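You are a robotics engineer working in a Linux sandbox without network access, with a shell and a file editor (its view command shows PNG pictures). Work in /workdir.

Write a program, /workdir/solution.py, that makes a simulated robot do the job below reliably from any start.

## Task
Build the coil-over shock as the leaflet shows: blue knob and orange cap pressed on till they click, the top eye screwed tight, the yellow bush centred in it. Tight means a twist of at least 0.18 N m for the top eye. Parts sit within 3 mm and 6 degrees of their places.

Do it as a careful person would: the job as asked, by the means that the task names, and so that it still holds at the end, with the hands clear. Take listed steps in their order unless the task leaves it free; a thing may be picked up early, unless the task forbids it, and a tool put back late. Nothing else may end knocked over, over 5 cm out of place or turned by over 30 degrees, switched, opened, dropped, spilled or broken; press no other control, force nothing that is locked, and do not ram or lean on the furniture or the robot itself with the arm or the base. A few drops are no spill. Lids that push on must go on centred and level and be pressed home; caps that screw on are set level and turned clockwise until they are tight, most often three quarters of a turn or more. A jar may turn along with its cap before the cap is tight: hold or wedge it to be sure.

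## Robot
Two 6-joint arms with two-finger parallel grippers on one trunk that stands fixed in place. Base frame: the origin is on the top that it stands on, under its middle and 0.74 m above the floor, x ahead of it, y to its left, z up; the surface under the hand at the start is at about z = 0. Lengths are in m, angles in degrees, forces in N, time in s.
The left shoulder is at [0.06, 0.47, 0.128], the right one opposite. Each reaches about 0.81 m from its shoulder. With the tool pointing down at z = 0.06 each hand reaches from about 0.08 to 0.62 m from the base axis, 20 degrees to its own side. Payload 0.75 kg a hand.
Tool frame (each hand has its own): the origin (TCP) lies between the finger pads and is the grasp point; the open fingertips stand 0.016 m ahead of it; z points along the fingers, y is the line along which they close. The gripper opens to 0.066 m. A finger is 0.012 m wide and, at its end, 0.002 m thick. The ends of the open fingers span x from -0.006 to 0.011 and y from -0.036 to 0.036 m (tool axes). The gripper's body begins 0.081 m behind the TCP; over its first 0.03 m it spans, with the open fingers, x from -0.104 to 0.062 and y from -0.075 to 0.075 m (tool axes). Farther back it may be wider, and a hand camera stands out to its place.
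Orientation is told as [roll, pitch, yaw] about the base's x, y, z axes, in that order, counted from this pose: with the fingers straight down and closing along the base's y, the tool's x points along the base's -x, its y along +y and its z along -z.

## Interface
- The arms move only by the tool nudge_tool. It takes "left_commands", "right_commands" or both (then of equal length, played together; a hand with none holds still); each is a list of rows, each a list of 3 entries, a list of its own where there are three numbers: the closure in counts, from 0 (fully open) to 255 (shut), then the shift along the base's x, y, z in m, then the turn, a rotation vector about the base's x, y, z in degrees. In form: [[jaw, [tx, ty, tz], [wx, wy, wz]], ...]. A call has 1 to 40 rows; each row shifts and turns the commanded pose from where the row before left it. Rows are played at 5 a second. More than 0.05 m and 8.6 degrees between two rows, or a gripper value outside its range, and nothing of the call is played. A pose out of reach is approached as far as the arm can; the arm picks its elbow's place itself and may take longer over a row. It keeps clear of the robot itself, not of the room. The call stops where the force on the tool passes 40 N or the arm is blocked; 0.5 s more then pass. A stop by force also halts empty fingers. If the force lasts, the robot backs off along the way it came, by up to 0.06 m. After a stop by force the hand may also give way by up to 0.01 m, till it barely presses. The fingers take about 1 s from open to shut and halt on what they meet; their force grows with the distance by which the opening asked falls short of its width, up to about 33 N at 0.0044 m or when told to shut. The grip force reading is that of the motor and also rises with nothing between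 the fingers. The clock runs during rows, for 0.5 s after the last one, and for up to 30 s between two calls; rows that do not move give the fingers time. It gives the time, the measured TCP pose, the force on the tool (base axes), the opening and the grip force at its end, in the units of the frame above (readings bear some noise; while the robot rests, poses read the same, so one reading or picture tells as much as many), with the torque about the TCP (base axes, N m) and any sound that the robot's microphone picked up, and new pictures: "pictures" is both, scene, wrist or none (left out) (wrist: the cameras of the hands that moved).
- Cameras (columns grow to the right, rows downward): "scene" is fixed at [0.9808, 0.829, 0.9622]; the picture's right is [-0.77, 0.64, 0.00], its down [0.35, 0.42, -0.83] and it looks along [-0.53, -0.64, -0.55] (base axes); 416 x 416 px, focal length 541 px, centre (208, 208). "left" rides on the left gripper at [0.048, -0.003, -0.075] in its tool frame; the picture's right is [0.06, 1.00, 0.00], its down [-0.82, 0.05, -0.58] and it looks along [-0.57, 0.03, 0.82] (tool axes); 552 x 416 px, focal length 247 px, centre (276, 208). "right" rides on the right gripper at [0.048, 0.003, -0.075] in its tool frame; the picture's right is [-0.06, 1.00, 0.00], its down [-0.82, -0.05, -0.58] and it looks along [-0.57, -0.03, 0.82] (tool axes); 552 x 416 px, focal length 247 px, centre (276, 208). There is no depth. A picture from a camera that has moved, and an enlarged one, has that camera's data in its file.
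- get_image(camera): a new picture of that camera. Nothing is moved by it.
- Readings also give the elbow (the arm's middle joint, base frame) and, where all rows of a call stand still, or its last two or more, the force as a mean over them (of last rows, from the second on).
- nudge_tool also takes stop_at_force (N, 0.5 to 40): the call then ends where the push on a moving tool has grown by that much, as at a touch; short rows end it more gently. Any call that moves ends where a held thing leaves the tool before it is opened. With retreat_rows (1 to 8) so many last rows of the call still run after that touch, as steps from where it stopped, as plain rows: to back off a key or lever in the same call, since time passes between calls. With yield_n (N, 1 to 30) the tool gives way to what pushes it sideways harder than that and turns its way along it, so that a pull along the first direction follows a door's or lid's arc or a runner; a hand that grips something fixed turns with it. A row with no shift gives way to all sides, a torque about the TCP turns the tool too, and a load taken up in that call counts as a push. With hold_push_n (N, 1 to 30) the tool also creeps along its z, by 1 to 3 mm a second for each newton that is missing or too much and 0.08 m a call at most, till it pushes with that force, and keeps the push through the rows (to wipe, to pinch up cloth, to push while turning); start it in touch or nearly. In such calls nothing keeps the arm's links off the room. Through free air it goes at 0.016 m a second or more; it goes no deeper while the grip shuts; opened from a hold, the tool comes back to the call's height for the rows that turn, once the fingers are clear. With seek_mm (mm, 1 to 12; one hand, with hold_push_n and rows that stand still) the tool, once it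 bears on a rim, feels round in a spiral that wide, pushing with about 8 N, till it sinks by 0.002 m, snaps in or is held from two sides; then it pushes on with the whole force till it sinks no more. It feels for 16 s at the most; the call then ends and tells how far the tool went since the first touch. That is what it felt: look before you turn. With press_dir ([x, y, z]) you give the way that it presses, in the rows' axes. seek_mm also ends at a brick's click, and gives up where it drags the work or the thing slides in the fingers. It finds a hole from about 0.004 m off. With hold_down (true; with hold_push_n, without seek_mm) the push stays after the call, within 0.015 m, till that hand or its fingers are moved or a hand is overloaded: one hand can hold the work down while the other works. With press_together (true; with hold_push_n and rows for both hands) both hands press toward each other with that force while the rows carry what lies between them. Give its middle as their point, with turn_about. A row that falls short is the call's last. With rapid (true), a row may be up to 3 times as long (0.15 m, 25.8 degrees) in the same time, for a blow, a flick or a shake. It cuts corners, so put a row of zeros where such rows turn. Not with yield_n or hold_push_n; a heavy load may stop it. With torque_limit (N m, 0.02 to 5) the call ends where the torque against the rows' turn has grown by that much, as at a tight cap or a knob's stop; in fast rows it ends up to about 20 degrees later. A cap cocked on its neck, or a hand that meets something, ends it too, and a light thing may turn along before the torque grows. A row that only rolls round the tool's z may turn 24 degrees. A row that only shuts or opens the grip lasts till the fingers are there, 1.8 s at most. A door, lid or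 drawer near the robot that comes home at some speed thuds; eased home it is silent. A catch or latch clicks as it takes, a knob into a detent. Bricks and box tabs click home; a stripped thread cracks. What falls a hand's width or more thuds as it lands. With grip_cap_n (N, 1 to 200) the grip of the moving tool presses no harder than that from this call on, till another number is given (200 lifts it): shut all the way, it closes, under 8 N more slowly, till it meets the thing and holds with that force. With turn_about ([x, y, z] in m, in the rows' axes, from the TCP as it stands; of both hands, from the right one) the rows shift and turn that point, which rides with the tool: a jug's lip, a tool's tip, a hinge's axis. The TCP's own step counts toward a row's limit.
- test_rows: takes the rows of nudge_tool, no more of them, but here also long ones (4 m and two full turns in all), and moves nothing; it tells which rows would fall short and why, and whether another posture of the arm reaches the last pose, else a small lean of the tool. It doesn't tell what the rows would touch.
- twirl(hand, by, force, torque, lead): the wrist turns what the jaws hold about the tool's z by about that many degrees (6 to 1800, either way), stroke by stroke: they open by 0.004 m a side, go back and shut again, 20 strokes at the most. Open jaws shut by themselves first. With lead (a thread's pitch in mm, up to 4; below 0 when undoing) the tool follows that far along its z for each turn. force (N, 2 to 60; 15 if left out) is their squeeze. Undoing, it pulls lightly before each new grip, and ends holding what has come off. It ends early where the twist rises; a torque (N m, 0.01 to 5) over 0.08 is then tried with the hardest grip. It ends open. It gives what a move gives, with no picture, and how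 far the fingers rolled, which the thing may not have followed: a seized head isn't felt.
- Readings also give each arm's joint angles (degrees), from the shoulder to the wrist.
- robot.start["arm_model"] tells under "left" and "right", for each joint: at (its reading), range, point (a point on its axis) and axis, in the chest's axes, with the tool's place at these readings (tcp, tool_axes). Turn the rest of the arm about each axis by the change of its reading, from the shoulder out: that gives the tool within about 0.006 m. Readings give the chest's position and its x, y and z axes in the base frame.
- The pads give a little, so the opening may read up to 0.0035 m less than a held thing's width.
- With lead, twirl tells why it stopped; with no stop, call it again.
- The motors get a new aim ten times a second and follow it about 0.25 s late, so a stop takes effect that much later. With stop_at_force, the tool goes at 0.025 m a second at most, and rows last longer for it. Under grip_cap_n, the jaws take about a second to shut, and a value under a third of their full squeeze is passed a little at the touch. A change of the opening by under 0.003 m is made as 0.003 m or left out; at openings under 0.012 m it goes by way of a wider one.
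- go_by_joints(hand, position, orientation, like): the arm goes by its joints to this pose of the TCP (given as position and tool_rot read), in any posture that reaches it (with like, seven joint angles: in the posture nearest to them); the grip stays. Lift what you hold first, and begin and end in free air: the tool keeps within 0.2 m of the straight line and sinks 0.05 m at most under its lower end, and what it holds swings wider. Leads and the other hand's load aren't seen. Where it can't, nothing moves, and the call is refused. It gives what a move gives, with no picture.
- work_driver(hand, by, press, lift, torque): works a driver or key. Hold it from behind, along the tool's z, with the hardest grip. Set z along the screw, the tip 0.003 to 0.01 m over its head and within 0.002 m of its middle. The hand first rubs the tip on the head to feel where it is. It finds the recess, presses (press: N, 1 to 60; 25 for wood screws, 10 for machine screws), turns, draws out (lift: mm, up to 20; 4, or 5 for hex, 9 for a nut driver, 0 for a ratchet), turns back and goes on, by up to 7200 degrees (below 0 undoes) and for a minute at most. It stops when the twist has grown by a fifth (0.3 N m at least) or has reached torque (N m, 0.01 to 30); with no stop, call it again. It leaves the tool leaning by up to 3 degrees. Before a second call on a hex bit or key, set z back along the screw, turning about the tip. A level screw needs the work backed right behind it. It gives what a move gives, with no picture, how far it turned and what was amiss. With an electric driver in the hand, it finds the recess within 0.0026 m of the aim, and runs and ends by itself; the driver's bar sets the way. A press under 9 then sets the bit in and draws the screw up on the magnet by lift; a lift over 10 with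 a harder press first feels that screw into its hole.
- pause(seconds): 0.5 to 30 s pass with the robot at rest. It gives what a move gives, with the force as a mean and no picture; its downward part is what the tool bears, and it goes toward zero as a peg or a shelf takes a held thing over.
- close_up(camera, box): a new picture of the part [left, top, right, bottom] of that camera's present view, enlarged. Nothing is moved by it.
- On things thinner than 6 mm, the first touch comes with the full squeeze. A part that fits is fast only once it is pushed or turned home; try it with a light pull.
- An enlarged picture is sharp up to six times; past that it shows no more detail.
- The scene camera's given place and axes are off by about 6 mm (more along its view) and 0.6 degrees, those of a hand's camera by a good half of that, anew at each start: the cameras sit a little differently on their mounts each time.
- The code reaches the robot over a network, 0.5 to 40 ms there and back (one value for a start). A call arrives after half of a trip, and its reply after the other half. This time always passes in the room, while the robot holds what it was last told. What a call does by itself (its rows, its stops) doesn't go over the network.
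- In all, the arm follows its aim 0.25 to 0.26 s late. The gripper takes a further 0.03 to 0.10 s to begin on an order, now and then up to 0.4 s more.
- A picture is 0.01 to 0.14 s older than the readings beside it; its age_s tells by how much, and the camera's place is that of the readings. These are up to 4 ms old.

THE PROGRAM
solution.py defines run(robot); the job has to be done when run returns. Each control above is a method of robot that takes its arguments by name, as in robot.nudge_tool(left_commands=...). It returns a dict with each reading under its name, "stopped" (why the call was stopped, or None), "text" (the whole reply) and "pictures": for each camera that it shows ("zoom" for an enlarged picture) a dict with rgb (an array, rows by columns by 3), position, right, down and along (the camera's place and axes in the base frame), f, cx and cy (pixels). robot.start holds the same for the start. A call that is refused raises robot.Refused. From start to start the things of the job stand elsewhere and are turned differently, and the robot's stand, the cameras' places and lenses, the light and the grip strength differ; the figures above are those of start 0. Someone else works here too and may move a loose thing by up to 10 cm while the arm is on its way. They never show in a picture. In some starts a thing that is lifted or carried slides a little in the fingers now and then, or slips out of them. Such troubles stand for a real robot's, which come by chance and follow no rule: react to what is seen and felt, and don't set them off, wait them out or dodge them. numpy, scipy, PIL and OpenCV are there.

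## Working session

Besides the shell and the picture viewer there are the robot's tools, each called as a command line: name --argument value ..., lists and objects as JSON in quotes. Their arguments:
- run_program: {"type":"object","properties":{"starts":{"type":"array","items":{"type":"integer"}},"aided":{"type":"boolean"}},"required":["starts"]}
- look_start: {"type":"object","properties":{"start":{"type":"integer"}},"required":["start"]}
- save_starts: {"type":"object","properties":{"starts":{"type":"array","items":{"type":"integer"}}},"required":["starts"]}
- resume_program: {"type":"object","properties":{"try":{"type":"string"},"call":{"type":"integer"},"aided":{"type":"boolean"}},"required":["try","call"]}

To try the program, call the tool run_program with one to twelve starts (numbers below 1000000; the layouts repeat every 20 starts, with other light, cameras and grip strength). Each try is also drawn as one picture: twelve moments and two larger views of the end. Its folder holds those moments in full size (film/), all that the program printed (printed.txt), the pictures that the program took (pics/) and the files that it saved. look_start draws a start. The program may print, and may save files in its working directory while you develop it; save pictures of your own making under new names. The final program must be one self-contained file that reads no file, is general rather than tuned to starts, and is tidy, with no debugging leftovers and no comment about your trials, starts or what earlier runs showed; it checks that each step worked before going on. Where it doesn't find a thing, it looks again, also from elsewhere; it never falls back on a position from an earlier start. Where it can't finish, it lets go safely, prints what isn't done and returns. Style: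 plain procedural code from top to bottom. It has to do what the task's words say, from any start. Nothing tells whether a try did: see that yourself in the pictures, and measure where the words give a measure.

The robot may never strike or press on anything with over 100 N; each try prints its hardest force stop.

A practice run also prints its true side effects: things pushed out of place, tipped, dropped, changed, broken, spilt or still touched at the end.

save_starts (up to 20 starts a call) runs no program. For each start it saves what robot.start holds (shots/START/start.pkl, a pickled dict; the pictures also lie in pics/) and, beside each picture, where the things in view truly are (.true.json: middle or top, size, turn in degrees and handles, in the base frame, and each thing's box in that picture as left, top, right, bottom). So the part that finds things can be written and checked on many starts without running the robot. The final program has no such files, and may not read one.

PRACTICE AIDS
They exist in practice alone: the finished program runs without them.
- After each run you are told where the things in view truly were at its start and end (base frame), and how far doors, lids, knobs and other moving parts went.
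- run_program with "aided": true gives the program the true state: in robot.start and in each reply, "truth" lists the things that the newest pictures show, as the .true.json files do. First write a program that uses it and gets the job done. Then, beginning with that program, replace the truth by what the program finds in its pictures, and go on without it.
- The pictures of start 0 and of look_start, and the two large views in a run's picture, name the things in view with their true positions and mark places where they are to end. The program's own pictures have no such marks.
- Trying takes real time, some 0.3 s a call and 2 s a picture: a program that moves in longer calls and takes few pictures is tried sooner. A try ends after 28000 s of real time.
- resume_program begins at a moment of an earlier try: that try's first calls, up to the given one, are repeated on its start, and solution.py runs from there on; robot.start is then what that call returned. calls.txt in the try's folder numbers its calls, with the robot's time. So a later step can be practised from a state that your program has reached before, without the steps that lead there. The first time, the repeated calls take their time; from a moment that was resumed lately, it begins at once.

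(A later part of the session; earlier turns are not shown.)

```bash
cd /workdir && cat src/p1*.py && cat src/p0*.py
```

```text
# ---------------------------------------------------------------------------------------------
# Shapes
# ---------------------------------------------------------------------------------------------

def lathe(profile, colour='', T=np.eye(4)):
    """A body of revolution, from the corners r, z, r, z, ... of its section."""
    return dict(profile=np.reshape(profile, (-1, 2)) * MM, T=T, colour=colour)


def block(corners, colour=''):
    """A convex body."""
    corners = np.asarray(corners) * MM
    hull = ConvexHull(corners)
    lines = [corners[np.intersect1d(hull.simplices[i], hull.simplices[j])]
             for i, others in enumerate(hull.neighbors) for j in others
             if j > i and hull.equations[i, :3] @ hull.equations[j, :3] < 0.999]
    return dict(planes=hull.equations, lines=lines, colour=colour)


def tube(inner, outer, height, colour=''):
    return lathe([inner, 0, outer, 0, outer, height, inner, height], colour)


def coil(radius, wire, turns, levels, colour):
    """A spring whose wire passes the given heights after the given numbers of turns."""
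    t = np.linspace(0, turns[-1], int(turns[-1] * 2 * np.pi * radius / wire * 1.5))
    path = np.c_[radius * np.cos(2 * np.pi * t), radius * np.sin(2 * np.pi * t),
                 np.interp(t, turns, levels)]
    return dict(wire=path * MM, radius=wire * MM, colour=colour)


def sunk(shape):
    """A shape as it shows on the table, whose mat hides its foot."""
    return [dict(body, profile=np.maximum(body['profile'], [0, TABLE_TOP]))
            if 'profile' in body and body['T'][2, 2] == 1 else body for body in shape]


TABLE_TOP = 2 * MM
ROD_TIP = 258.3 * MM
BODY_TOP = 172.7 * MM
STEM_TOP = 131.5 * MM
RESERVOIR = np.array([85, 0, 0]) * MM
BOLTS = grid([-36, 132], [-44, 44], [0]) * MM
SIDEWAYS = rot([np.pi / 2, 0, 0])
EYE_MIDDLE = np.array([0, 0, 31]) * MM

JIG = [
    lathe([0, 52.3, 21, 52.3, 21, 82.6, 0, 82.6]),
    lathe([0, 82.6, 16.5, 82.6, 16.5, 165.4, 0, 165.4], 'dark'),
    lathe([0, 165.4, 14.1, 165.4, 14.1, 169.1, 11, 172.7, 5.9, 172.7, 5.9, 241.6, 4.8, 242.5,
           4.8, 257.2, 4, 258.3, 0, 258.3]),
    lathe([0, 52.2, 17.9, 52.2, 17.9, 118.2, 15, 122.3, 0, 122.3], 'gold', pose(place=RESERVOIR)),
    lathe([0, 122.3, 3.5, 122.3, 3.5, 131.5, 0, 131.5], '', pose(place=RESERVOIR)),
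    block(grid([-46.9, 142.9], [-55, 55], [2, 10.4]), 'dark'),
    block(grid([-18.2, 18.2], [-23, -11.4], [12.8, 48.1]), 'blue'),
    block(grid([-18.2, 18.2], [11.4, 23], [12.8, 48.1]), 'blue'),
] + [lathe([0, 12.4, 7.7, 12.4, 7.7, 13.4, 0, 13.4], 'gold', pose(place=p)) for p in BOLTS]

SHAPE = {
    'knob': [lathe([0, 0, 12, 0, 12, 13, 9.7, 15, 0, 15], 'blue')],
    'ring': [lathe([18.8, 0, 27.9, 0, 27.9, 11.3, 27.3, 12, 18.8, 12, 17.3, 10.5, 17.3, 1.5],
                   'gold')],
    'seat': [lathe([17.6, 0, 27.3, 0, 27.3, 4, 20.4, 4, 18.8, 9, 17.6, 9], 'pale')],
    'helper': [coil(23, 2.37, [0, 0.85, 2.65, 3.5], [2.3, 5.3, 22.6, 25.6], 'blue')],
    'coupler': [lathe([17.7, 0, 18.8, 0, 20.4, 5, 27.5, 5.5, 27.5, 12.5, 20.4, 13, 18.8, 18,
                       17.7, 18], 'dark')],
    'cap': [lathe([14.3, 0, 16.9, 0, 16.9, 11.4, 16.3, 12, 7.2, 12, 6.4, 11.3, 6.4, 8, 14.3, 8],
                  'orange')],
    'packer': [lathe([6.4, 0, 15.5, 0, 15.5, 4.4, 15, 5, 7.2, 5, 6.4, 4.2], 'green')],
    'cone': [lathe([6.3, 0, 15.3, 0, 15.3, 14.4, 12.3, 15.4, 9.9, 30, 6.3, 30], 'gold')],
    'spring': [coil(24, 3, [0, 0.85, 6.15, 7], [3, 7, 95, 99], 'red')],
    'perch': [lathe([6.3, 0, 18.8, 0, 20.4, 5, 27.5, 5.5, 27.5, 12.3, 26.8, 13, 7.2, 13, 6.3, 12],
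                    'pale')],
    'eye': [lathe([10.6, -10, 16, -10, 16, 10, 10.6, 10], 'dark', pose(SIDEWAYS, EYE_MIDDLE)),
            lathe([0, 0, 11, 0, 11, 16.5, 0, 16.5], 'dark')],
    'bush': [lathe([4.5, -16, 8.4, -16, 10, -13.5, 10, 13.5, 8.4, 16, 4.5, 16], 'gold',
                   pose(SIDEWAYS, [0, 0, 10 * MM]))],
}

# A peg fills the foot of the seat's bore.
PEGGED = dict(seat=[lathe([0, 0, 27.3, 0, 27.3, 4, 20.4, 4, 18.8, 9, 17.6, 9, 17.6, 5, 0, 5], 'pale')])

# Parts that aren't round: a round stand-in to search with, and the yaws in which they can stand.
STAND_IN = {'helper': ([tube(21, 25, 26, 'blue')], np.arange(0, 360, 60) * DEG),
            'spring': ([tube(21, 26, 100, 'red')], np.arange(0, 360, 45) * DEG),
            'eye': ([tube(0, 13, 45, 'dark')], np.arange(0, 180, 30) * DEG),
            'bush': ([tube(0, 13, 17, 'gold')], np.arange(0, 180, 30) * DEG)}

# For each part, in the leaflet's order: the arm that mounts it and the tilt of the fingers. Then,
# in millimetres: its radius and height, its width in the grip, the height of the fingertips above
# its foot, and the radius of the peg on which it is kept; and the levels of its foot where its way
# gets narrow, where it rests unforced, and when it is home.
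PARTS = {name: dict(arm=arm, tilt=tilt * DEG, **dict(zip(
    ('radius', 'height', 'width', 'low', 'peg', 'ledge', 'rest', 'level'), np.array(sizes) * MM)))
    for name, arm, tilt, *sizes in [
        ('knob', 'far', 30, 12, 15, 24, 4, 0, 131.5, 123.5, 122.6),
        ('ring', 'near', 50, 28, 12, 55.8, 3, 0, 165.5, 82.6, 82.6),
        ('seat', 'far', 45, 27.5, 9, 55, -2.5, 20, 165.5, 94.6, 94.6),
        ('helper', 'near', 45, 26, 28, 52, 10, 0, 165.5, 98.6, 98.6),
        ('coupler', 'far', 45, 27.5, 18, 55, 5.5, 0, 165.5, 121.6, 121.6),
        ('cap', 'far', 35, 17, 12, 34, 3, 0, 252.3, 166, 165.4),
        ('packer', 'far', 35, 15.5, 5, 31, -2, 9, 258.3, 177.4, 177.4),
        ('cone', 'near', 35, 15.5, 30, 31, 4, 0, 258.3, 182.4, 182.4),
        ('spring', 'near', 30, 27.5, 102, 55, 78, 0, 180, 134.6, 134.6),
        ('perch', 'near', 25, 27.5, 13, 55, 5.5, 0, 258.3, 231.6, 231.6),
        ('eye', 'far', 35, 17, 47, 32, 26, 9, 258.3, 249.2, 244.6),
        ('bush', 'far', 25, 19, 20, 20, 6.5, 14, 8.5, -16, -16)]}

# Where the pegs stand on their board, and the board's half sizes.
PEGS = dict(seat=np.array([-50, 30, 22]) * MM, packer=np.array([-50, -46, 22]) * MM,
            eye=np.array([50, 45, 22]) * MM, bush=np.array([50, -35, 22]) * MM)
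BOARD = np.array([100, 75, 12]) * MM

# The bush goes on end first: this end stands for its foot.
LEADING_END = {name: pose() for name in PARTS} | dict(bush=pose(SIDEWAYS, [0, 16 * MM, 10 * MM]))

FINGERTIP = np.array([[-1, 0, 15.5], [11, 0, 15.5]]) * MM
FINGER_LINES = np.array([[[10.3, 0, 14.5], [-0.3, 0, 14.8]], [[-0.7, 0, 13.5], [-7.3, 0, -24]],
                         [[10.3, 0, 13], [16.5, 11.8, -16.3]], [[9.4, 0, -21.5], [13.8, 0, -37.8]]])
FINGER_SOLIDS = [
    block(np.r_[grid([-1.5, 11.5], [-0.3, 2], [15.5]), grid([-15, 23], [-0.3, 24], [-45]),
                grid([-15, 23], [-0.3, 24], [-70])]),
    block(np.r_[grid([20, 29], [-0.3, 34], [-46]), grid([20, 36], [-0.3, 34], [-57, -70])]),
]
MIRROR = np.diag([1.0, -1, 1, 1])


def finger_outline(width):
    """The fingers' sharp edges, in the tool frame."""
    lines = FINGER_LINES * MM + [0, width / 2, 0]
    return [dict(lines=np.r_[lines, lines * [1, -1, 1]], colour='')]
"""Build the coil-over shock on its jig, in the order of the leaflet.

The jig and the parts are found by fitting their shapes to the edges in the pictures. Each such
fit also corrects a model of the arms, whose readings are some millimetres and degrees off.
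Poses are 4 x 4 matrices in the base frame; shapes are given in millimetres.
"""
import cv2
import numpy as np
from scipy.spatial import ConvexHull
from scipy.spatial.transform import Rotation

MM = 0.001
DEG = np.pi / 180
UP = np.array([0.0, 0.0, 1.0])
RNG = np.random.default_rng(0)


# ---------------------------------------------------------------------------------------------
# Geometry
# ---------------------------------------------------------------------------------------------

def norm(v):
    return np.linalg.norm(v, axis=-1)


def unit(v):
    return v / (norm(v)[..., None] + 1e-12)


def ramp(x, low, high):
    return np.clip((x - low) / (high - low), 0, 1)


def wrap(angle, period=2 * np.pi):
    return (angle + period / 2) % period - period / 2


def grid(xs, ys, zs):
    return np.stack(np.meshgrid(xs, ys, zs, indexing='ij'), -1).reshape(-1, 3).astype(float)


def rot(vector):
    return Rotation.from_rotvec(vector).as_matrix()


def rotvec(R):
    return Rotation.from_matrix(R).as_rotvec()


def ry(angle):
    c, s = np.cos(angle), np.sin(angle)
    return np.array([[c, 0, s], [0, 1.0, 0], [-s, 0, c]])


def rz(angle):
    c, s = np.cos(angle), np.sin(angle)
    return np.array([[c, -s, 0], [s, c, 0], [0, 0, 1.0]])


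def heading(v):
    return np.arctan2(v[1], v[0])


def pose(R=np.eye(3), place=(0, 0, 0)):
    T = np.eye(4)
    T[:3, :3], T[:3, 3] = R, place
    return T


def inv(T):
    return pose(T[:3, :3].T, -T[:3, :3].T @ T[:3, 3])


def apply(T, points):
    return np.asarray(points) @ T[:3, :3].T + T[:3, 3]


def shifted(T, shift):
    return pose(T[:3, :3], T[:3, 3] + shift)


def nudged(T, change):
    """T after a shift and a turn about its own origin, both in base axes."""
    return pose(rot(change[3:]) @ T[:3, :3], T[:3, 3] + change[:3])


def gap(T, T0):
    """The change that takes T0 to T."""
    return np.r_[T[:3, 3] - T0[:3, 3], rotvec(T[:3, :3] @ T0[:3, :3].T)]


def lean(T):
    """The angle between a pose's z axis and the vertical."""
    return np.arccos(np.clip(T[2, 2], -1, 1))


def spread(mm, degrees):
    """Covariance of a pose from the standard deviations of its shift and turn."""
    return np.diag(np.r_[np.ones(3) * mm * MM, np.ones(3) * degrees * DEG] ** 2)
```

```bash
cd /workdir && cat src/p3*.py src/p4*.py
```

```text
# ---------------------------------------------------------------------------------------------
# The arms' geometry and its errors
# ---------------------------------------------------------------------------------------------

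HANDS = ('left', 'right')
SHOULDER = dict(left=np.array([0.06, 0.47, 0.128]), right=np.array([0.06, -0.47, 0.128]))
JOINT_SIGN = dict(left=np.array([-1, 1, 1, -1, 1, -1]), right=np.ones(6))
UPPER_ARM, FOREARM, WRIST_TO_TCP = np.array([0.06, 0, 0.3]), 0.3, 0.1997
JOINT_LOW = np.array([-170, -95, 16, -150, -100, -165]) * DEG
JOINT_HIGH = np.array([170, 66, 168, 150, 123, 165]) * DEG
STIFFNESS = np.array([150, 270, 350, 100, 150, 40])
TOOL_AT_ZERO = np.diag([-1.0, 1, -1])

# The errors that are estimated: for each arm its joints' zeros, its base's shift and lean, the
# give of elbow and wrist, and the camera's mount; then the scene camera, the jig's place, and
# how the part that is held sits in the fingers.
ARM_ERRORS = np.r_[np.array([1, 0.5, 1, 3, 1.5, 2.5]) * DEG, np.array([4, 4, 2]) * MM,
                   0.4 * DEG, 0.4 * DEG, 0.6 * DEG, 0.2 * DEG, 3 * [3.5 * MM], 3 * [0.3 * DEG]]
ERRORS = np.r_[ARM_ERRORS, ARM_ERRORS, 3 * [7 * MM], 3 * [0.6 * DEG], 0.015, 0.015, 3 * DEG,
               np.zeros(6)]
SLOT = dict(left=slice(0, 19), right=slice(19, 38), scene=slice(38, 44), jig=slice(44, 47),
            grip=slice(47, 53))


def chain(hand, q):
    """The tool's nominal pose, and a point on each joint's axis and that axis."""
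    waist = rz(q[0])
    upper = waist @ ry(q[1])
    fore = upper @ ry(q[2])
    wrist = fore @ rz(q[3]) @ ry(q[4])
    shoulder = SHOULDER[hand]
    elbow = shoulder + upper @ UPPER_ARM
    centre = elbow + FOREARM * fore[:, 2]
    T = pose(wrist @ rz(q[5]), centre + WRIST_TO_TCP * wrist[:, 2])
    axes = np.array([UP, upper[:, 1], fore[:, 1], fore[:, 2], wrist[:, 1], wrist[:, 2]])
    return T, np.array([shoulder, shoulder, elbow, centre, centre, centre]), axes


def jacobian(hand, q):
    T, points, axes = chain(hand, q)
    return np.r_[np.cross(axes, T[:3, 3] - points).T, axes.T]


def levers(q):
    """How far the upper arm, the forearm and the hand each reach out sideways."""
    pitch = q[1] + q[2]
    hand = np.sin(pitch) * np.cos(q[4]) + np.cos(pitch) * np.sin(q[4]) * np.cos(q[3])
    return np.array([(ry(q[1]) @ UPPER_ARM)[0], FOREARM * np.sin(pitch), WRIST_TO_TCP * hand])


def base_error(hand, x):
    errors = x[SLOT[hand]]
    R = rot(np.r_[errors[9:11], 0])
    return pose(R, SHOULDER[hand] + errors[6:9] - R @ SHOULDER[hand])


def tool_pose(hand, q, x):
    """The tool's true pose at these joint readings, given the errors x."""
    errors = x[SLOT[hand]]
    _, fore, tool = levers(q) / [1, FOREARM, WRIST_TO_TCP]
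    give = np.array([0, 0, errors[11] * (fore + 0.35 * tool - 1.1), 0, errors[12] * tool, 0])
    return base_error(hand, x) @ chain(hand, q + errors[:6] + give)[0]


def jig_pose(x):
    along, aside, yaw = x[SLOT['jig']]
    return pose(rz(yaw), [along, aside, 0])


def grip_pose(arm, x):
    """The held part's pose in the tool frame."""
    slip = x[SLOT['grip']]
    return arm['grip'] @ pose(rot(slip[3:]), slip[:3])


def converge(hand, T, q, forward, slack=8 * DEG):
    """Joints near q that bring forward(q) to T; the wrist doesn't swing for a slight turn."""
    weights = np.r_[3 * [1 / (0.1 * MM)], 3 * [1 / (0.2 * DEG)]]
    seed = q
    for _ in range(4):
        A = np.r_[jacobian(hand, q) * weights[:, None], np.eye(6) / slack]
        b = np.r_[gap(T, forward(q)) * weights, (seed - q) / slack]
        q = q + np.linalg.lstsq(A, b, rcond=None)[0]
    return q


def posture(hand, T, x):
    """Joint readings for a true pose, with the elbow up and the forearm little rolled, or None."""
    T = inv(base_error(hand, x)) @ T
    centre = T[:3, 3] - WRIST_TO_TCP * T[:3, 2] - SHOULDER[hand]
    out, upper, kink = norm(centre[:2]), norm(UPPER_ARM), np.arctan2(UPPER_ARM[0], UPPER_ARM[2])
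    cosine = (centre @ centre - upper ** 2 - FOREARM ** 2) / (2 * upper * FOREARM)
    if abs(cosine) > 1 or out < 0.06:
        return None
    bend = np.arccos(cosine)
    rise = np.arctan2(out, centre[2]) - np.arctan2(FOREARM * np.sin(bend), upper + FOREARM * cosine)
    R = (rz(heading(centre)) @ ry(rise + bend)).T @ T[:3, :3]
    roll = wrap(heading(R[:, 2]), np.pi) if norm(R[:2, 2]) > 0.03 else 0.0
    R = rz(roll).T @ R
    pitch = np.arctan2(R[0, 2], R[2, 2])
    q = np.array([heading(centre), rise - kink, bend + kink, roll, pitch,
                  heading((ry(pitch).T @ R)[:, 0])]) - x[SLOT[hand]][:6]
    return q if (q > JOINT_LOW).all() and (q < JOINT_HIGH).all() else None


def camera_pose(view, x):
    """The true pose of the camera that took a picture, given the errors x."""
    camera = view['camera']
    mount = x[SLOT[camera]][-6:]
    T = view['given'] @ pose(rot(mount[3:]), mount[:3])
    if camera == 'scene':
        return T
    return tool_pose(camera, view['q'], x) @ inv(chain(camera, view['q'])[0]) @ T


def sight(w, view, shape, where, slack, tries=2):
    """Fit a shape that should lie at where(x), give or take the slack and the model's doubt."""
    x = w['x']
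    view['T'] = camera_pose(view, x)
    T0, J = where(x), np.zeros((6, len(x)))
    for i in range(len(x)) if view['camera'] == 'scene' else np.r_[SLOT[view['camera']], 44:53]:
        other = x + 1e-5 * np.eye(len(x))[i]
        J[:, i] = gap(view['T'] @ inv(camera_pose(view, other)) @ where(other), T0) / 1e-5
    cov = J @ w['doubt'] @ J.T + slack
    found = fit(view, shape, T0, cov, tries)
    return found and dict(found, expected=T0, J=J, cov=cov, local=inv(view['T']) @ found['T'])


def learn(w, view, found):
    """Correct the errors by a sighting, and give the thing's true pose."""
    prior = np.linalg.inv(found['cov'])
    gain = w['doubt'] @ found['J'].T @ prior
    w['x'] = w['x'] + gain @ gap(found['T'], found['expected'])
    w['doubt'] = w['doubt'] - gain @ (found['cov'] - np.linalg.inv(found['info'] + prior)) @ gain.T
    if view['camera'] in HANDS:
        drifting = np.r_[SLOT[view['camera']]][:11]
        w['doubt'][drifting, drifting] += (0.02 * ERRORS[drifting]) ** 2
    view['T'] = camera_pose(view, w['x'])
    return view['T'] @ found['local']
# ---------------------------------------------------------------------------------------------
# Moving the soft arms, and looking
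# ---------------------------------------------------------------------------------------------

OPEN = 66 * MM


def call(w, control, **arguments):
    """Use one of the robot's controls and keep its readings."""
    reply = getattr(w['robot'], control)(**arguments)
    take_readings(w, reply)
    note_reply(w, control, arguments, reply)
    return reply


def take_readings(w, reply):
    w['clicks'] += any(line.startswith('heard') and ('snap' in line or 'click' in line)
                       for line in reply.get('text', '').split('\n'))
    for hand in HANDS:
        if hand + '_joint angles' in reply:
            R = Rotation.from_euler('xyz', reply[hand + '_tool_rot'], degrees=True).as_matrix()
            T = pose(R @ TOOL_AT_ZERO, reply[hand + '_position'])
            q = np.delete(reply[hand + '_joint angles'], 2) * JOINT_SIGN[hand] * DEG
            w[hand]['q'] = converge(hand, T, q, lambda j: chain(hand, j)[0], 0.06 * DEG)
            w[hand]['width'] = reply[hand + '_width']
            w[hand]['force'] = np.array(reply[hand + '_ft_force'])
            w[hand]['torque'] = np.array(reply[hand + '_ft_torque'])


def tool(w, hand):
    return tool_pose(hand, w[hand]['q'], w['x'])


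def joints_for(w, hand, T, near):
    return converge(hand, T, near, lambda q: tool_pose(hand, q, w['x']))


def sag(q):
    """How far the joints hang below their command."""
    weights = np.array([[0, 0, 0], [3.3, 2.7, 0.4], [0, 1.15, 0.6], [0, 0, 0], [0, 0, 1.95],
                        [0, 0, 0]])
    return weights @ levers(q) * DEG


def friction(q):
    """How far the joints trail their command."""
    return np.array([0.12, 0.42, 0.5, 0.1, 0.25, 0.1]) * DEG + [0, 0.47 * abs(sag(q)[1]), 0, 0, 0, 0]


def between(hand, start, end, step=0.03):
    """Joint waypoints after start, up to end, close enough to each other to be rows."""
    count = 1
    while True:
        path = np.linspace(start, end, count + 1)
        poses = [chain(hand, q)[0] for q in path]
        steps = np.array([gap(a, b) for a, b in zip(poses[1:], poses)])
        worst = max(norm(steps[:, :3]).max() / step, norm(steps[:, 3:]).max() / (7 * DEG))
        if worst <= 1:
            return list(path[1:])
        count = int(count * worst) + 1


def play(w, hand, commands, **options):
    """Send joint commands as rows. False if the robot stopped short of them."""
    arm = w[hand]
    rows = []
    for command in commands:
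        for q in between(hand, arm['command'], command, 0.048):
            step = gap(chain(hand, q)[0], chain(hand, arm['command'])[0])
            rows.append([arm['jaw'], step[:3].tolist(), (step[3:] / DEG).tolist()])
            arm['command'] = q
    for first in range(0, len(rows), 40):
        reply = call(w, 'nudge_tool', **{hand + '_commands': rows[first:first + 40]}, **options)
        if "robot's body" in reply['text']:
            arm['refused'].append(arm['command'])
        if reply['stopped'] or 'out of reach' in reply['text']:
            arm['command'] = arm['q'] - sag(arm['q']) - arm['bias']
            return False
    return True


def swing(w, hand, q):
    """Go to a posture by the joints, through free air. False if that was refused or stopped."""
    arm = w[hand]
    command = q - sag(q)
    T = chain(hand, command)[0]
    angles = Rotation.from_matrix(T[:3, :3] @ TOOL_AT_ZERO).as_euler('xyz', degrees=True)
    try:
        reply = call(w, 'go_by_joints', hand=hand, position=T[:3, 3].tolist(),
                     orientation=angles.tolist(),
                     like=np.insert(command * JOINT_SIGN[hand] / DEG, 2, 0).tolist())
    except w['robot'].Refused as refusal:
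        note('REFUSED', refusal, q / DEG)
        arm['refused'].append(q)
        return False
    arm['command'], arm['bias'] = command, np.zeros(6)
    return not reply['stopped']


def follow(w, hand, path, push=np.zeros(6), **options):
    """Lead the joints along a path, ahead of their sag and friction, building up a push."""
    arm = w[hand]
    commands, way = [], np.zeros(6)
    for i, (before, q) in enumerate(zip([arm['q']] + path, path)):
        way = np.clip(way + (q - before) / (0.15 * DEG), -1, 1)
        bend = jacobian(hand, q).T @ push / STIFFNESS * (i + 1) / len(path)
        commands.append(q - sag(q) - arm['bias'] + friction(q) * way + bend)
    return play(w, hand, commands + commands[-1:], **options)


def line_to(w, hand, T, step):
    """Joint waypoints that take the tool straight to T."""
    start = tool(w, hand)
    change = gap(T, start)
    count = int(max(norm(change[:3]) / step, norm(change[3:]) / (4 * DEG))) + 1
    path = [w[hand]['q']]
    for i in range(count):
        path.append(joints_for(w, hand, nudged(start, change * (i + 1) / count), path[-1]))
    return path[1:]


def slide(w, hand, T, step=0.012, push=np.zeros(6)):
    return follow(w, hand, line_to(w, hand, T, step), push)


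def settle(w, hand, T, tolerance=MM, tries=6):
    """Bring the tool to T through free air, correcting till it is there. False if it stays off."""
    arm = w[hand]
    for _ in range(tries):
        miss = gap(T, tool(w, hand))
        if norm(miss[:3] * [1, 1, 0.7]) < tolerance and norm(miss[3:]) < 1.2 * DEG:
            break
        path = line_to(w, hand, T, 0.012)
        if not follow(w, hand, path):
            return False
        short = (arm['q'] - path[-1]) * [0.3, 0.5, 0.5, 0, 0.3, 0]
        arm['bias'] = np.clip(arm['bias'] + short, -0.8 * DEG, 0.8 * DEG)
    note('settle', _, gap(T, tool(w, hand)) * [1e3, 1e3, 1e3, 57, 57, 57], arm['bias'] / DEG)
    return norm(gap(T, tool(w, hand))[:3]) < 5 * MM


def set_jaws(w, hand, width, force=200):
    """Open or shut the fingers, the arm standing still; gives the opening reached."""
    w[hand]['jaw'] = int(np.clip(255 * (1 - width / OPEN), 0, 255))
    play(w, hand, 5 * [w[hand]['command']], grip_cap_n=force)
    return w[hand]['width']


def load_lost(arm):
    return bool(arm['held']) and arm['width'] < arm['gripped'] - 6 * MM


def look(w, camera, at=None, radius=0.05):
    """A new picture, enlarged about a point if one is given, with what is known to block it."""
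    picture = None
    if at is not None:
        whole = w['views'][camera]
        if camera in HANDS:
            given = chain(camera, w[camera]['q'])[0] @ inv(chain(camera, whole['q'])[0])
            whole = dict(whole, given=given @ whole['given'], q=w[camera]['q'])
        uv, depth = project(dict(whole, T=camera_pose(whole, w['x'])), np.asarray(at))
        size = np.array(whole['rgb'].shape[1::-1])
        half = size / 2 * np.clip(2 * radius * whole['f'] / max(depth, 0.02) / size[1], 0.17, 1)
        middle = np.clip(uv, half, size - half)
        box = np.r_[middle - half, middle + half].round().tolist()
        picture = call(w, 'close_up', camera=camera, box=box)['pictures']['zoom']
    else:
        picture = call(w, 'get_image', camera=camera)['pictures'][camera]
    return make_view(w, camera, picture, whole=at is None)


def make_view(w, camera, picture, whole=True):
    left, _, right = np.linalg.svd(np.c_[picture['right'], picture['down'], picture['along']])
    view = dict(camera=camera, given=pose(left @ right, picture['position']), f=picture['f'],
                centre=np.array([picture['cx'], picture['cy']]) - 0.5, layers={}, screens=[],
                rgb=picture['rgb'].astype(np.float32), white=w['white'][camera])
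    view['arms'] = {hand: (w[hand]['q'], w[hand]['width']) for hand in HANDS}
    if camera in HANDS:
        view['q'], view['width'] = view['arms'][camera]
    refresh(w, view)
    if whole:
        w['views'][camera] = view
        view['white'] = w['white'][camera] = table_colour(view)
    return view


def refresh(w, view, screens=()):
    """Bring a view's camera pose up to date, and note what blocks its sight."""
    view['T'], view['screens'] = camera_pose(view, w['x']), list(screens)
    for hand, (q, width) in view['arms'].items():
        if view['camera'] in (hand, 'scene'):
            T, finger = tool_pose(hand, q, w['x']), pose(place=[0, width / 2, 0])
            view['screens'] += [(FINGER_SOLIDS, T @ finger), (FINGER_SOLIDS, T @ MIRROR @ finger)]
    return view
```

```bash
cd /workdir && cat src/p6*.py src/p7*.py
```

```text
# ---------------------------------------------------------------------------------------------
# Finding the jig and the parts
# ---------------------------------------------------------------------------------------------

def jig_by_colours(view):
    """The jig's place and yaw, roughly: a dark plate with brass bolts, blue jaws, a gold flask."""
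    around = np.r_[grid(np.linspace(-55, 151, 8), [-67, 67], [0]),
                   grid([-60, 156], np.linspace(-50, 50, 4), [0])]
    cues = [('dark', grid(np.linspace(-25, 120, 6), [-44, 44], [10]), 1),
            ('dark', grid([-37, 133], [-20, 0, 20], [10]), 0.5),
            ('dark', grid([0], [0], np.linspace(100, 150, 4)), 0.5),
            ('gold', grid([85], [-10, 0, 10], np.linspace(65, 110, 4)), 1),
            ('gold', grid([-36, 132], [-44, 44], [13]), 1),
            ('blue', grid([-12, 12], [-18, 18], [22, 37]), 1), ('pale', around, 1)]
    places = grid(np.arange(0.08, 0.3, 0.003), np.arange(-0.18, 0.18, 0.003), [0])
    found = []
    for yaw in (90 * DEG, -90 * DEG):
        score = 0
        for colour, points, weight in cues:
            uv = project(view, places[:, None] + MM * points @ rz(yaw).T)[0]
            score = score + weight * sample(layer(view, colour), uv).mean(1)
        found.append((score.max(), [*places[score.argmax(), :2], yaw]))
    return max(found)[1]


def screens(w, jig=True, but=()):
    """The shapes and poses of what is on the jig, and of the jig itself or else the held part."""
    found = [(SHAPE[name], T) for name, T in w['mounted'].items() if name not in but]
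    if jig:
        return found + [(JIG, jig_pose(w['x']))]
    return found + [(SHAPE[w[hand]['held']], held_pose(w, hand)) for hand in HANDS if w[hand]['held']]


def convincing(found):
    return bool(found) and found['score'] > 0.42 and found['surprise'] < 30 and found['count'] > 20


def sight_jig(w, view, tries=2, hiding=()):
    """Correct the model by the jig as this view shows it. False if it doesn't show it well."""
    found = sight(w, refresh(w, view, hiding), JIG, jig_pose, spread(0.25, 0.08), tries)
    good = bool(found) and found['score'] > 0.55 and found['surprise'] < 40 and found['count'] > 50
    show(w, view, 'jig', JIG, found, good)
    if good:
        learn(w, view, found)
    return good


def sight_fingers(w, view):
    """Correct the camera's mount by where it shows the fingers."""
    view['screens'] = []
    found = sight(w, view, finger_outline(view['width']),
                  lambda x: tool_pose(view['camera'], view['q'], x), spread(0.3, 0.3))
    show(w, view, 'fingers', finger_outline(view['width']), found, found and found['score'] > 0.6)
    if found and found['score'] > 0.6 and found['surprise'] < 25:
        learn(w, view, found)


def calibrate(w, views):
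    """Fit the model to the first views, the clearest first. Gives the views that agreed."""
    def clarity(view):
        found = sight(w, refresh(w, view), JIG, jig_pose, spread(0.25, 0.08), 4)
        return found['rank'] + 0.05 * np.log(found['count']) if found else 0

    views = sorted(views, key=clarity, reverse=True)
    agreed = []
    for tries in (4, 1):
        w['doubt'] = np.diag(ERRORS ** 2)
        for view in views:
            if view['camera'] in HANDS:
                sight_fingers(w, view)
        agreed = [view for view in views if sight_jig(w, view, tries)]
    return agreed


def look_around(w, hand):
    """Pictures of the arm's half of the table from above, the jig in most of them."""
    towards = heading(jig_pose(w['x'])[:3, 3] - SHOULDER[hand])
    inward, views = np.sign(towards), []
    for aside, out, height, tilt, roll in ((-30, 0.22, 0.3, -12, 20), (-20, 0.36, 0.31, 5, -25),
                                           (0, 0.3, 0.31, 35, 0), (8, 0.33, 0.31, 5, 30),
                                           (0, 0.2, 0.3, -15, 0)):
        turn = towards + inward * aside * DEG
        place = SHOULDER[hand] * [1, 1, 0] + rz(turn) @ [out, 0, height]
        if travel(w, hand, pose(facing(turn, tilt * DEG) @ rz(inward * roll * DEG), place)):
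            views.append(look(w, hand))
    return views


def survey(w):
    """Look over the table with every camera, and find the jig roughly."""
    for hand in HANDS:
        swing(w, hand, w[hand]['q'])
        park(w, hand)
    scene = look(w, 'scene')
    w['x'][SLOT['jig']] = jig_by_colours(scene)
    closer = look(w, 'scene', apply(jig_pose(w['x']), [0.04, 0, 0.12]), 0.2)
    sight_jig(w, closer, 4)
    w['near'], w['far'] = HANDS if np.sin(w['x'][SLOT['jig']][2]) < 0 else HANDS[::-1]
    return [scene, closer] + look_around(w, w['near']) + look_around(w, w['far'])


STEP = 4 * MM
TABLE = grid(np.arange(140) * STEP - 0.12, np.arange(250) * STEP - 0.5, [0]).reshape(140, 250, 3)


def rough_map(view, shape, places, possible):
    """How well a round shape matches the view at each place of a grid; 0 where it is hidden."""
    scores = np.zeros(places.shape[:2])
    top = UP * shape[0]['profile'][:, 1].max()
    seen = possible & unhidden(view, (places + top).reshape(-1, 3)).reshape(scores.shape)
    near = cv2.dilate(layer(view, shape[0]['colour']), np.ones((21, 21)))
    tinted = seen & (sample(near, project(view, places + top)[0]) > 0.4)
    for i, j in grid(range(0, len(places), 20), range(0, places.shape[1], 20), [0])[:, :2]:
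        tile = np.s_[int(i):int(i) + 20, int(j):int(j) + 20]
        feet = places[tile][tinted[tile]]
        if len(feet):
            T = pose(place=feet[norm(feet - feet.mean(0)).argmin()])
            edges = visible_edges(dict(view, screens=[]), shape, T)
            if len(edges['points']) > 10:
                uv = project(view, feet[:, None] + edges['points'])[0]
                normals = picture_edges(view, edges, T)[1]
                scores[tile][tinted[tile]] = support(view, edges, normals, uv, 'coarse')
    return np.where(seen, scores - 0.2, 0)


def match_map(views, name, level, possible=True):
    """How well the views show a part standing on this level, at each place over the table."""
    shape = STAND_IN.get(name, [SHAPE[name]])[0]
    return sum(rough_map(view, shape, TABLE + level * UP, possible) for view in views)


def find_board(views):
    """The pose of the board on whose pegs four of the parts are kept."""
    maps = {name: match_map(views, name, peg[2]).astype(np.float32) for name, peg in PEGS.items()}
    found = []
    for yaw in np.arange(0, 360, 2) * DEG:
        cells = {name: (TABLE + rz(yaw) @ peg - TABLE[0, 0]) / STEP for name, peg in PEGS.items()}
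        score = sum(sample(maps[name], cells[name][..., 1::-1]) for name in PEGS)
        found.append((score.max(), yaw, score.argmax()))
    _, yaw, cell = max(found)
    return pose(rz(yaw), TABLE.reshape(-1, 3)[cell])


def sight_standing(w, view, name, T, doubt, yaws=None):
    """Fit a part that stands upright near T, turned by one of the yaws."""
    shape = sunk(SHAPE[name]) if T[2, 3] < MM else SHAPE[name]
    if T[2, 3] > BOARD[2] + MM:
        shape = PEGGED.get(name, shape)
    slack = spread([doubt, doubt, 0.4], [0.4, 0.4, 18 if name in STAND_IN else 0.01])
    starts = [T] if yaws is None else [pose(rz(yaw), T[:3, 3]) for yaw in yaws]
    return best_of(sight(w, view, shape, lambda x: start, slack, 1) for start in starts)


def footings(w, name):
    """The levels on which a part may stand, each with the places where that is so."""
    local = apply(inv(w['board']), TABLE)[..., :2]
    beyond = (abs(local) - BOARD[:2]).max(2)
    pegs = {other: norm(local - peg[:2]) for other, peg in PEGS.items()}
    found = [(0, beyond > 0), (BOARD[2], (beyond < 0) & (np.min([*pegs.values()], 0) > 0.015))]
    return found + ([(PEGS[name][2], pegs[name] < 0.016)] if name in PEGS else [])


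def search(w, name, views, footing):
    """The pose of a loose part that the views agree on best, or None."""
    yaws = STAND_IN[name][1] if name in STAND_IN else None
    around = dict(surroundings(w, [name]), leaflet=1, board=pose(place=UP))
    peaks = []
    for level, possible in footing:
        scores = match_map(views, name, level, possible)
        for i, j in zip(*best_peaks(scores, 12)):
            if scores[i, j] > 0 and room_for(around, TABLE[i, j:j + 1], False) > 4 * MM:
                peaks.append((scores[i, j], TABLE[i, j] + level * UP))
    best = (None, 0.9)
    peaks.sort(key=lambda peak: -peak[0])
    for rough, foot in peaks[:3]:
        if rough < 0.6 * peaks[0][0]:
            break
        middle = foot[None] + UP * PARTS[name]['height'] / 2
        good = [view for view in views if unhidden(view, middle)[0]]
        good.sort(key=lambda view: norm(view['T'][:3, 3] - foot) / view['f'])
        fits = [sight_standing(w, view, name, pose(place=foot), 4, yaws) for view in good[:3]]
        fits = sorted(filter(None, fits), key=lambda found: -found['rank'])[:2]
        score = np.mean([found['rank'] for found in fits]) if fits else 0
        score -= 0.3 * (1 - rough / peaks[0][0])
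        note('  candidate', name, foot, rough, score, [round(f['score'], 2) for f in fits])
        if score > best[1]:
            T = fits[0]['T']
            best = (pose(rz(heading(T[:3, 0])), [*T[:2, 3], foot[2]]), score)
    note('found', name, best[1], best[0] is not None and best[0][:3, 3] * 1e3)
    return best[0]


def find_parts(w, views):
    """Find all the loose parts, the most striking first, and how far off the leaflet must be."""
    views = [refresh(w, view, screens(w)) for view in views]
    w['board'] = find_board(views)
    note('board', w['board'][:3, 3] * 1e3, heading(w['board'][:3, 0]) / DEG)
    w['loose'] = {name: w['board'] @ pose(place=peg) for name, peg in PEGS.items()}
    for name in ('spring', 'cap', 'ring', 'helper', 'knob', 'cone', 'coupler', 'perch'):
        T = search(w, name, views, footings(w, name)[:1])
        if T is not None:
            w['loose'][name] = T
    feet = apply(inv(jig_pose(w['x'])), [T[:3, 3] for T in w['loose'].values()])
    w['leaflet'] = max(0.15, feet[:, 1].max() + 0.06)


def look_closely(w, hand, name):
    """Bring a loose part's pose up to date with the hand's camera. False if it isn't there."""
    T = w['loose'][name]
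    view = refresh(w, look(w, hand), screens(w))
    yaws = heading(T[:3, 0]) + STAND_IN[name][1] if name in ('helper', 'spring') else None
    found = sight_standing(w, view, name, T, 4, yaws)
    show(w, view, name, SHAPE[name], found, convincing(found))
    if convincing(found):
        seen = learn(w, view, found)
        w['loose'][name] = pose(rz(heading(seen[:3, 0])), [*seen[:2, 3], T[2, 3]])
    return convincing(found)


def look_above(w, spot):
    """Pictures of a spot on the table, from above it and from the scene camera."""
    hand = min(HANDS, key=lambda hand: norm(spot - SHOULDER[hand]))
    out = np.clip(norm((spot - SHOULDER[hand])[:2]) - 0.03, 0.22, 0.42)
    set_jaws(w, hand, OPEN)
    views = []
    for aside, tilt in ((-12, -15), (12, -5)):
        turn = heading(spot - SHOULDER[hand]) + aside * DEG
        T = pose(facing(turn, tilt * DEG), SHOULDER[hand] * [1, 1, 0] + rz(turn) @ [out, 0, 0.2])
        if travel(w, hand, T) or travel(w, hand, shifted(T, 0.1 * UP)):
            views.append(look(w, hand))
    return views + [look(w, 'scene', spot, 0.2)]


def find_again(w, name):
    """Look for a part where it last was, and then all over the table."""
    last = w['loose'].pop(name, None)
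    for hand in [None] * (last is not None) + [w['near'], w['far']]:
        views = look_around(w, hand) + [look(w, 'scene')] if hand else look_above(w, last[:3, 3])
        T = search(w, name, [refresh(w, view, screens(w)) for view in views], footings(w, name))
        note('found again', name, T is not None and T[:3, 3] * 1e3)
        if T is not None:
            w['loose'][name] = T
            return True
    return False
# ---------------------------------------------------------------------------------------------
# Taking parts, and setting them down
# ---------------------------------------------------------------------------------------------

SOFT_GRIP = 6  # N, under which the cone stays round


def held_pose(w, hand, x=None):
    x = w['x'] if x is None else x
    return tool_pose(hand, w[hand]['q'], x) @ grip_pose(w[hand], x)


def loosen_grip(w, mm, degrees):
    """Allow for the held part's having moved in the fingers."""
    name = w['left']['held'] or w['right']['held']
    w['doubt'][SLOT['grip'], SLOT['grip']] += spread(mm, np.array([1, 1, name in STAND_IN]) * degrees)


def sight_held(w, hand, view):
    """Correct the grip by the held part as this view shows it. False if it doesn't show it."""
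    name = w[hand]['held']
    refresh(w, view, screens(w))
    found = sight(w, view, SHAPE[name], lambda x: held_pose(w, hand, x), spread(0.2, 0.2), 3)
    if view['camera'] == hand and not (convincing(found) and found['surprise'] < 12):
        loosen_grip(w, 4, 7)
        found = sight(w, view, SHAPE[name], lambda x: held_pose(w, hand, x), spread(0.2, 0.2), 6)
    show(w, view, 'held ' + name, SHAPE[name], found, convincing(found))
    if convincing(found):
        learn(w, view, found)
    return convincing(found)


def let_go(w, hand):
    """Open the fingers and draw the hand back; gives where the part was left."""
    name, T = w[hand]['held'], held_pose(w, hand)
    set_jaws(w, hand, min(OPEN, w[hand]['width'] + 0.015))
    w[hand]['held'] = None
    slide(w, hand, backed(tool(w, hand), 0.04, 0.005), 0.008)
    return T


def pick(w, name, plan):
    """Look at a loose part from close by, take it and lift it. False if that failed."""
    hand, part = plan['hand'], PARTS[name]
    arm = w[hand]

    def azimuth():
        turn = wrap(heading(w['loose'][name][:3, 0]) - plan['azimuth'], np.pi / 2)
        return plan['azimuth'] + turn * (name in ('eye', 'bush'))

    def grasp():
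        return grasp_of(name, w['loose'][name], azimuth(), plan['tilt'], plan['low'])

    set_jaws(w, hand, opening_for(name))
    if not travel(w, hand, backed(grasp(), 0.04, 0.005)):
        return False
    for distance, tolerance in ((0.02, 2 * MM), (0.004, 1.2 * MM)):
        good = look_closely(w, hand, name) and settle(w, hand, backed(grasp(), distance), tolerance)
        if not good:
            break
    for distance in (0, 1.5 * MM, 3 * MM) if good else ():
        settle(w, hand, backed(grasp(), distance), tries=3)
        arm['gripped'] = set_jaws(w, hand, 0, SOFT_GRIP if name == 'cone' else 200)
        note('gripped', name, arm['gripped'], gap(tool(w, hand), grasp()) * [1e3, 1e3, 1e3, 57, 57, 57])
        good = 0.45 * part['width'] < arm['gripped'] < part['width'] + 3 * MM
        if not good:
            set_jaws(w, hand, opening_for(name))
        if good or arm['gripped'] < part['width']:
            break
    if not good:
        slide(w, hand, backed(grasp(), 0.04, 0.005))
        return False
    if name == 'bush':
        w['loose'][name][:3, :3] = rz(azimuth() - np.pi / 2)
    arm['held'], arm['grip'] = name, inv(tool(w, hand)) @ w['loose'].pop(name)
    arm['grip'][1, 3] = 0
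    w['x'][SLOT['grip']] = w['doubt'][SLOT['grip']] = w['doubt'][:, SLOT['grip']] = 0
    loosen_grip(w, 1.5, 2.5)
    slide(w, hand, backed(tool(w, hand), 0, 0.032), 0.006)
    return not load_lost(arm) and sight_held(w, hand, look(w, hand))


def hold_of(w, hand):
    """The pose of the held part's foot in the tool frame."""
    return grip_pose(w[hand], w['x']) @ LEADING_END[w[hand]['held']]


def set_down(w, hand, spot, azimuth):
    """Stand the held part on the table."""
    name = w[hand]['held']

    def above(height):
        return tool_on(pose(place=spot + height * UP), grip_pose(w[hand], w['x']), azimuth)

    if not travel(w, hand, above(0.03)):
        return False
    loosen_grip(w, 1, 2)
    sight_held(w, hand, look(w, hand))
    settle(w, hand, above(0.008), 2 * MM)
    slide(w, hand, above(-0.002), 0.003)
    T = let_go(w, hand)
    w['loose'][name] = pose(rz(heading(T[:3, 0])), T[:3, 3] * [1, 1, 0])
    return look_closely(w, hand, name)


def fetch(w, name):
    """Get a part into the hand that mounts it, at the tilt that this needs."""
    part = PARTS[name]
    hand = w[part['arm']]
    plan = plan_grasp(w, hand, name, w['loose'][name], part['tilt'])
    if not plan or plan['ease'] < 0.15:
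        staging = plan_staging(w, name)
        note('staging', name, staging)
        if not staging:
            return False
        take, spot, put = staging
        if not (pick(w, name, take) and set_down(w, take['hand'], spot, put['azimuth'])):
            return False
        plan = plan_grasp(w, hand, name, w['loose'][name], part['tilt'])
    note('plan', name, plan)
    return bool(plan) and pick(w, name, plan)
```

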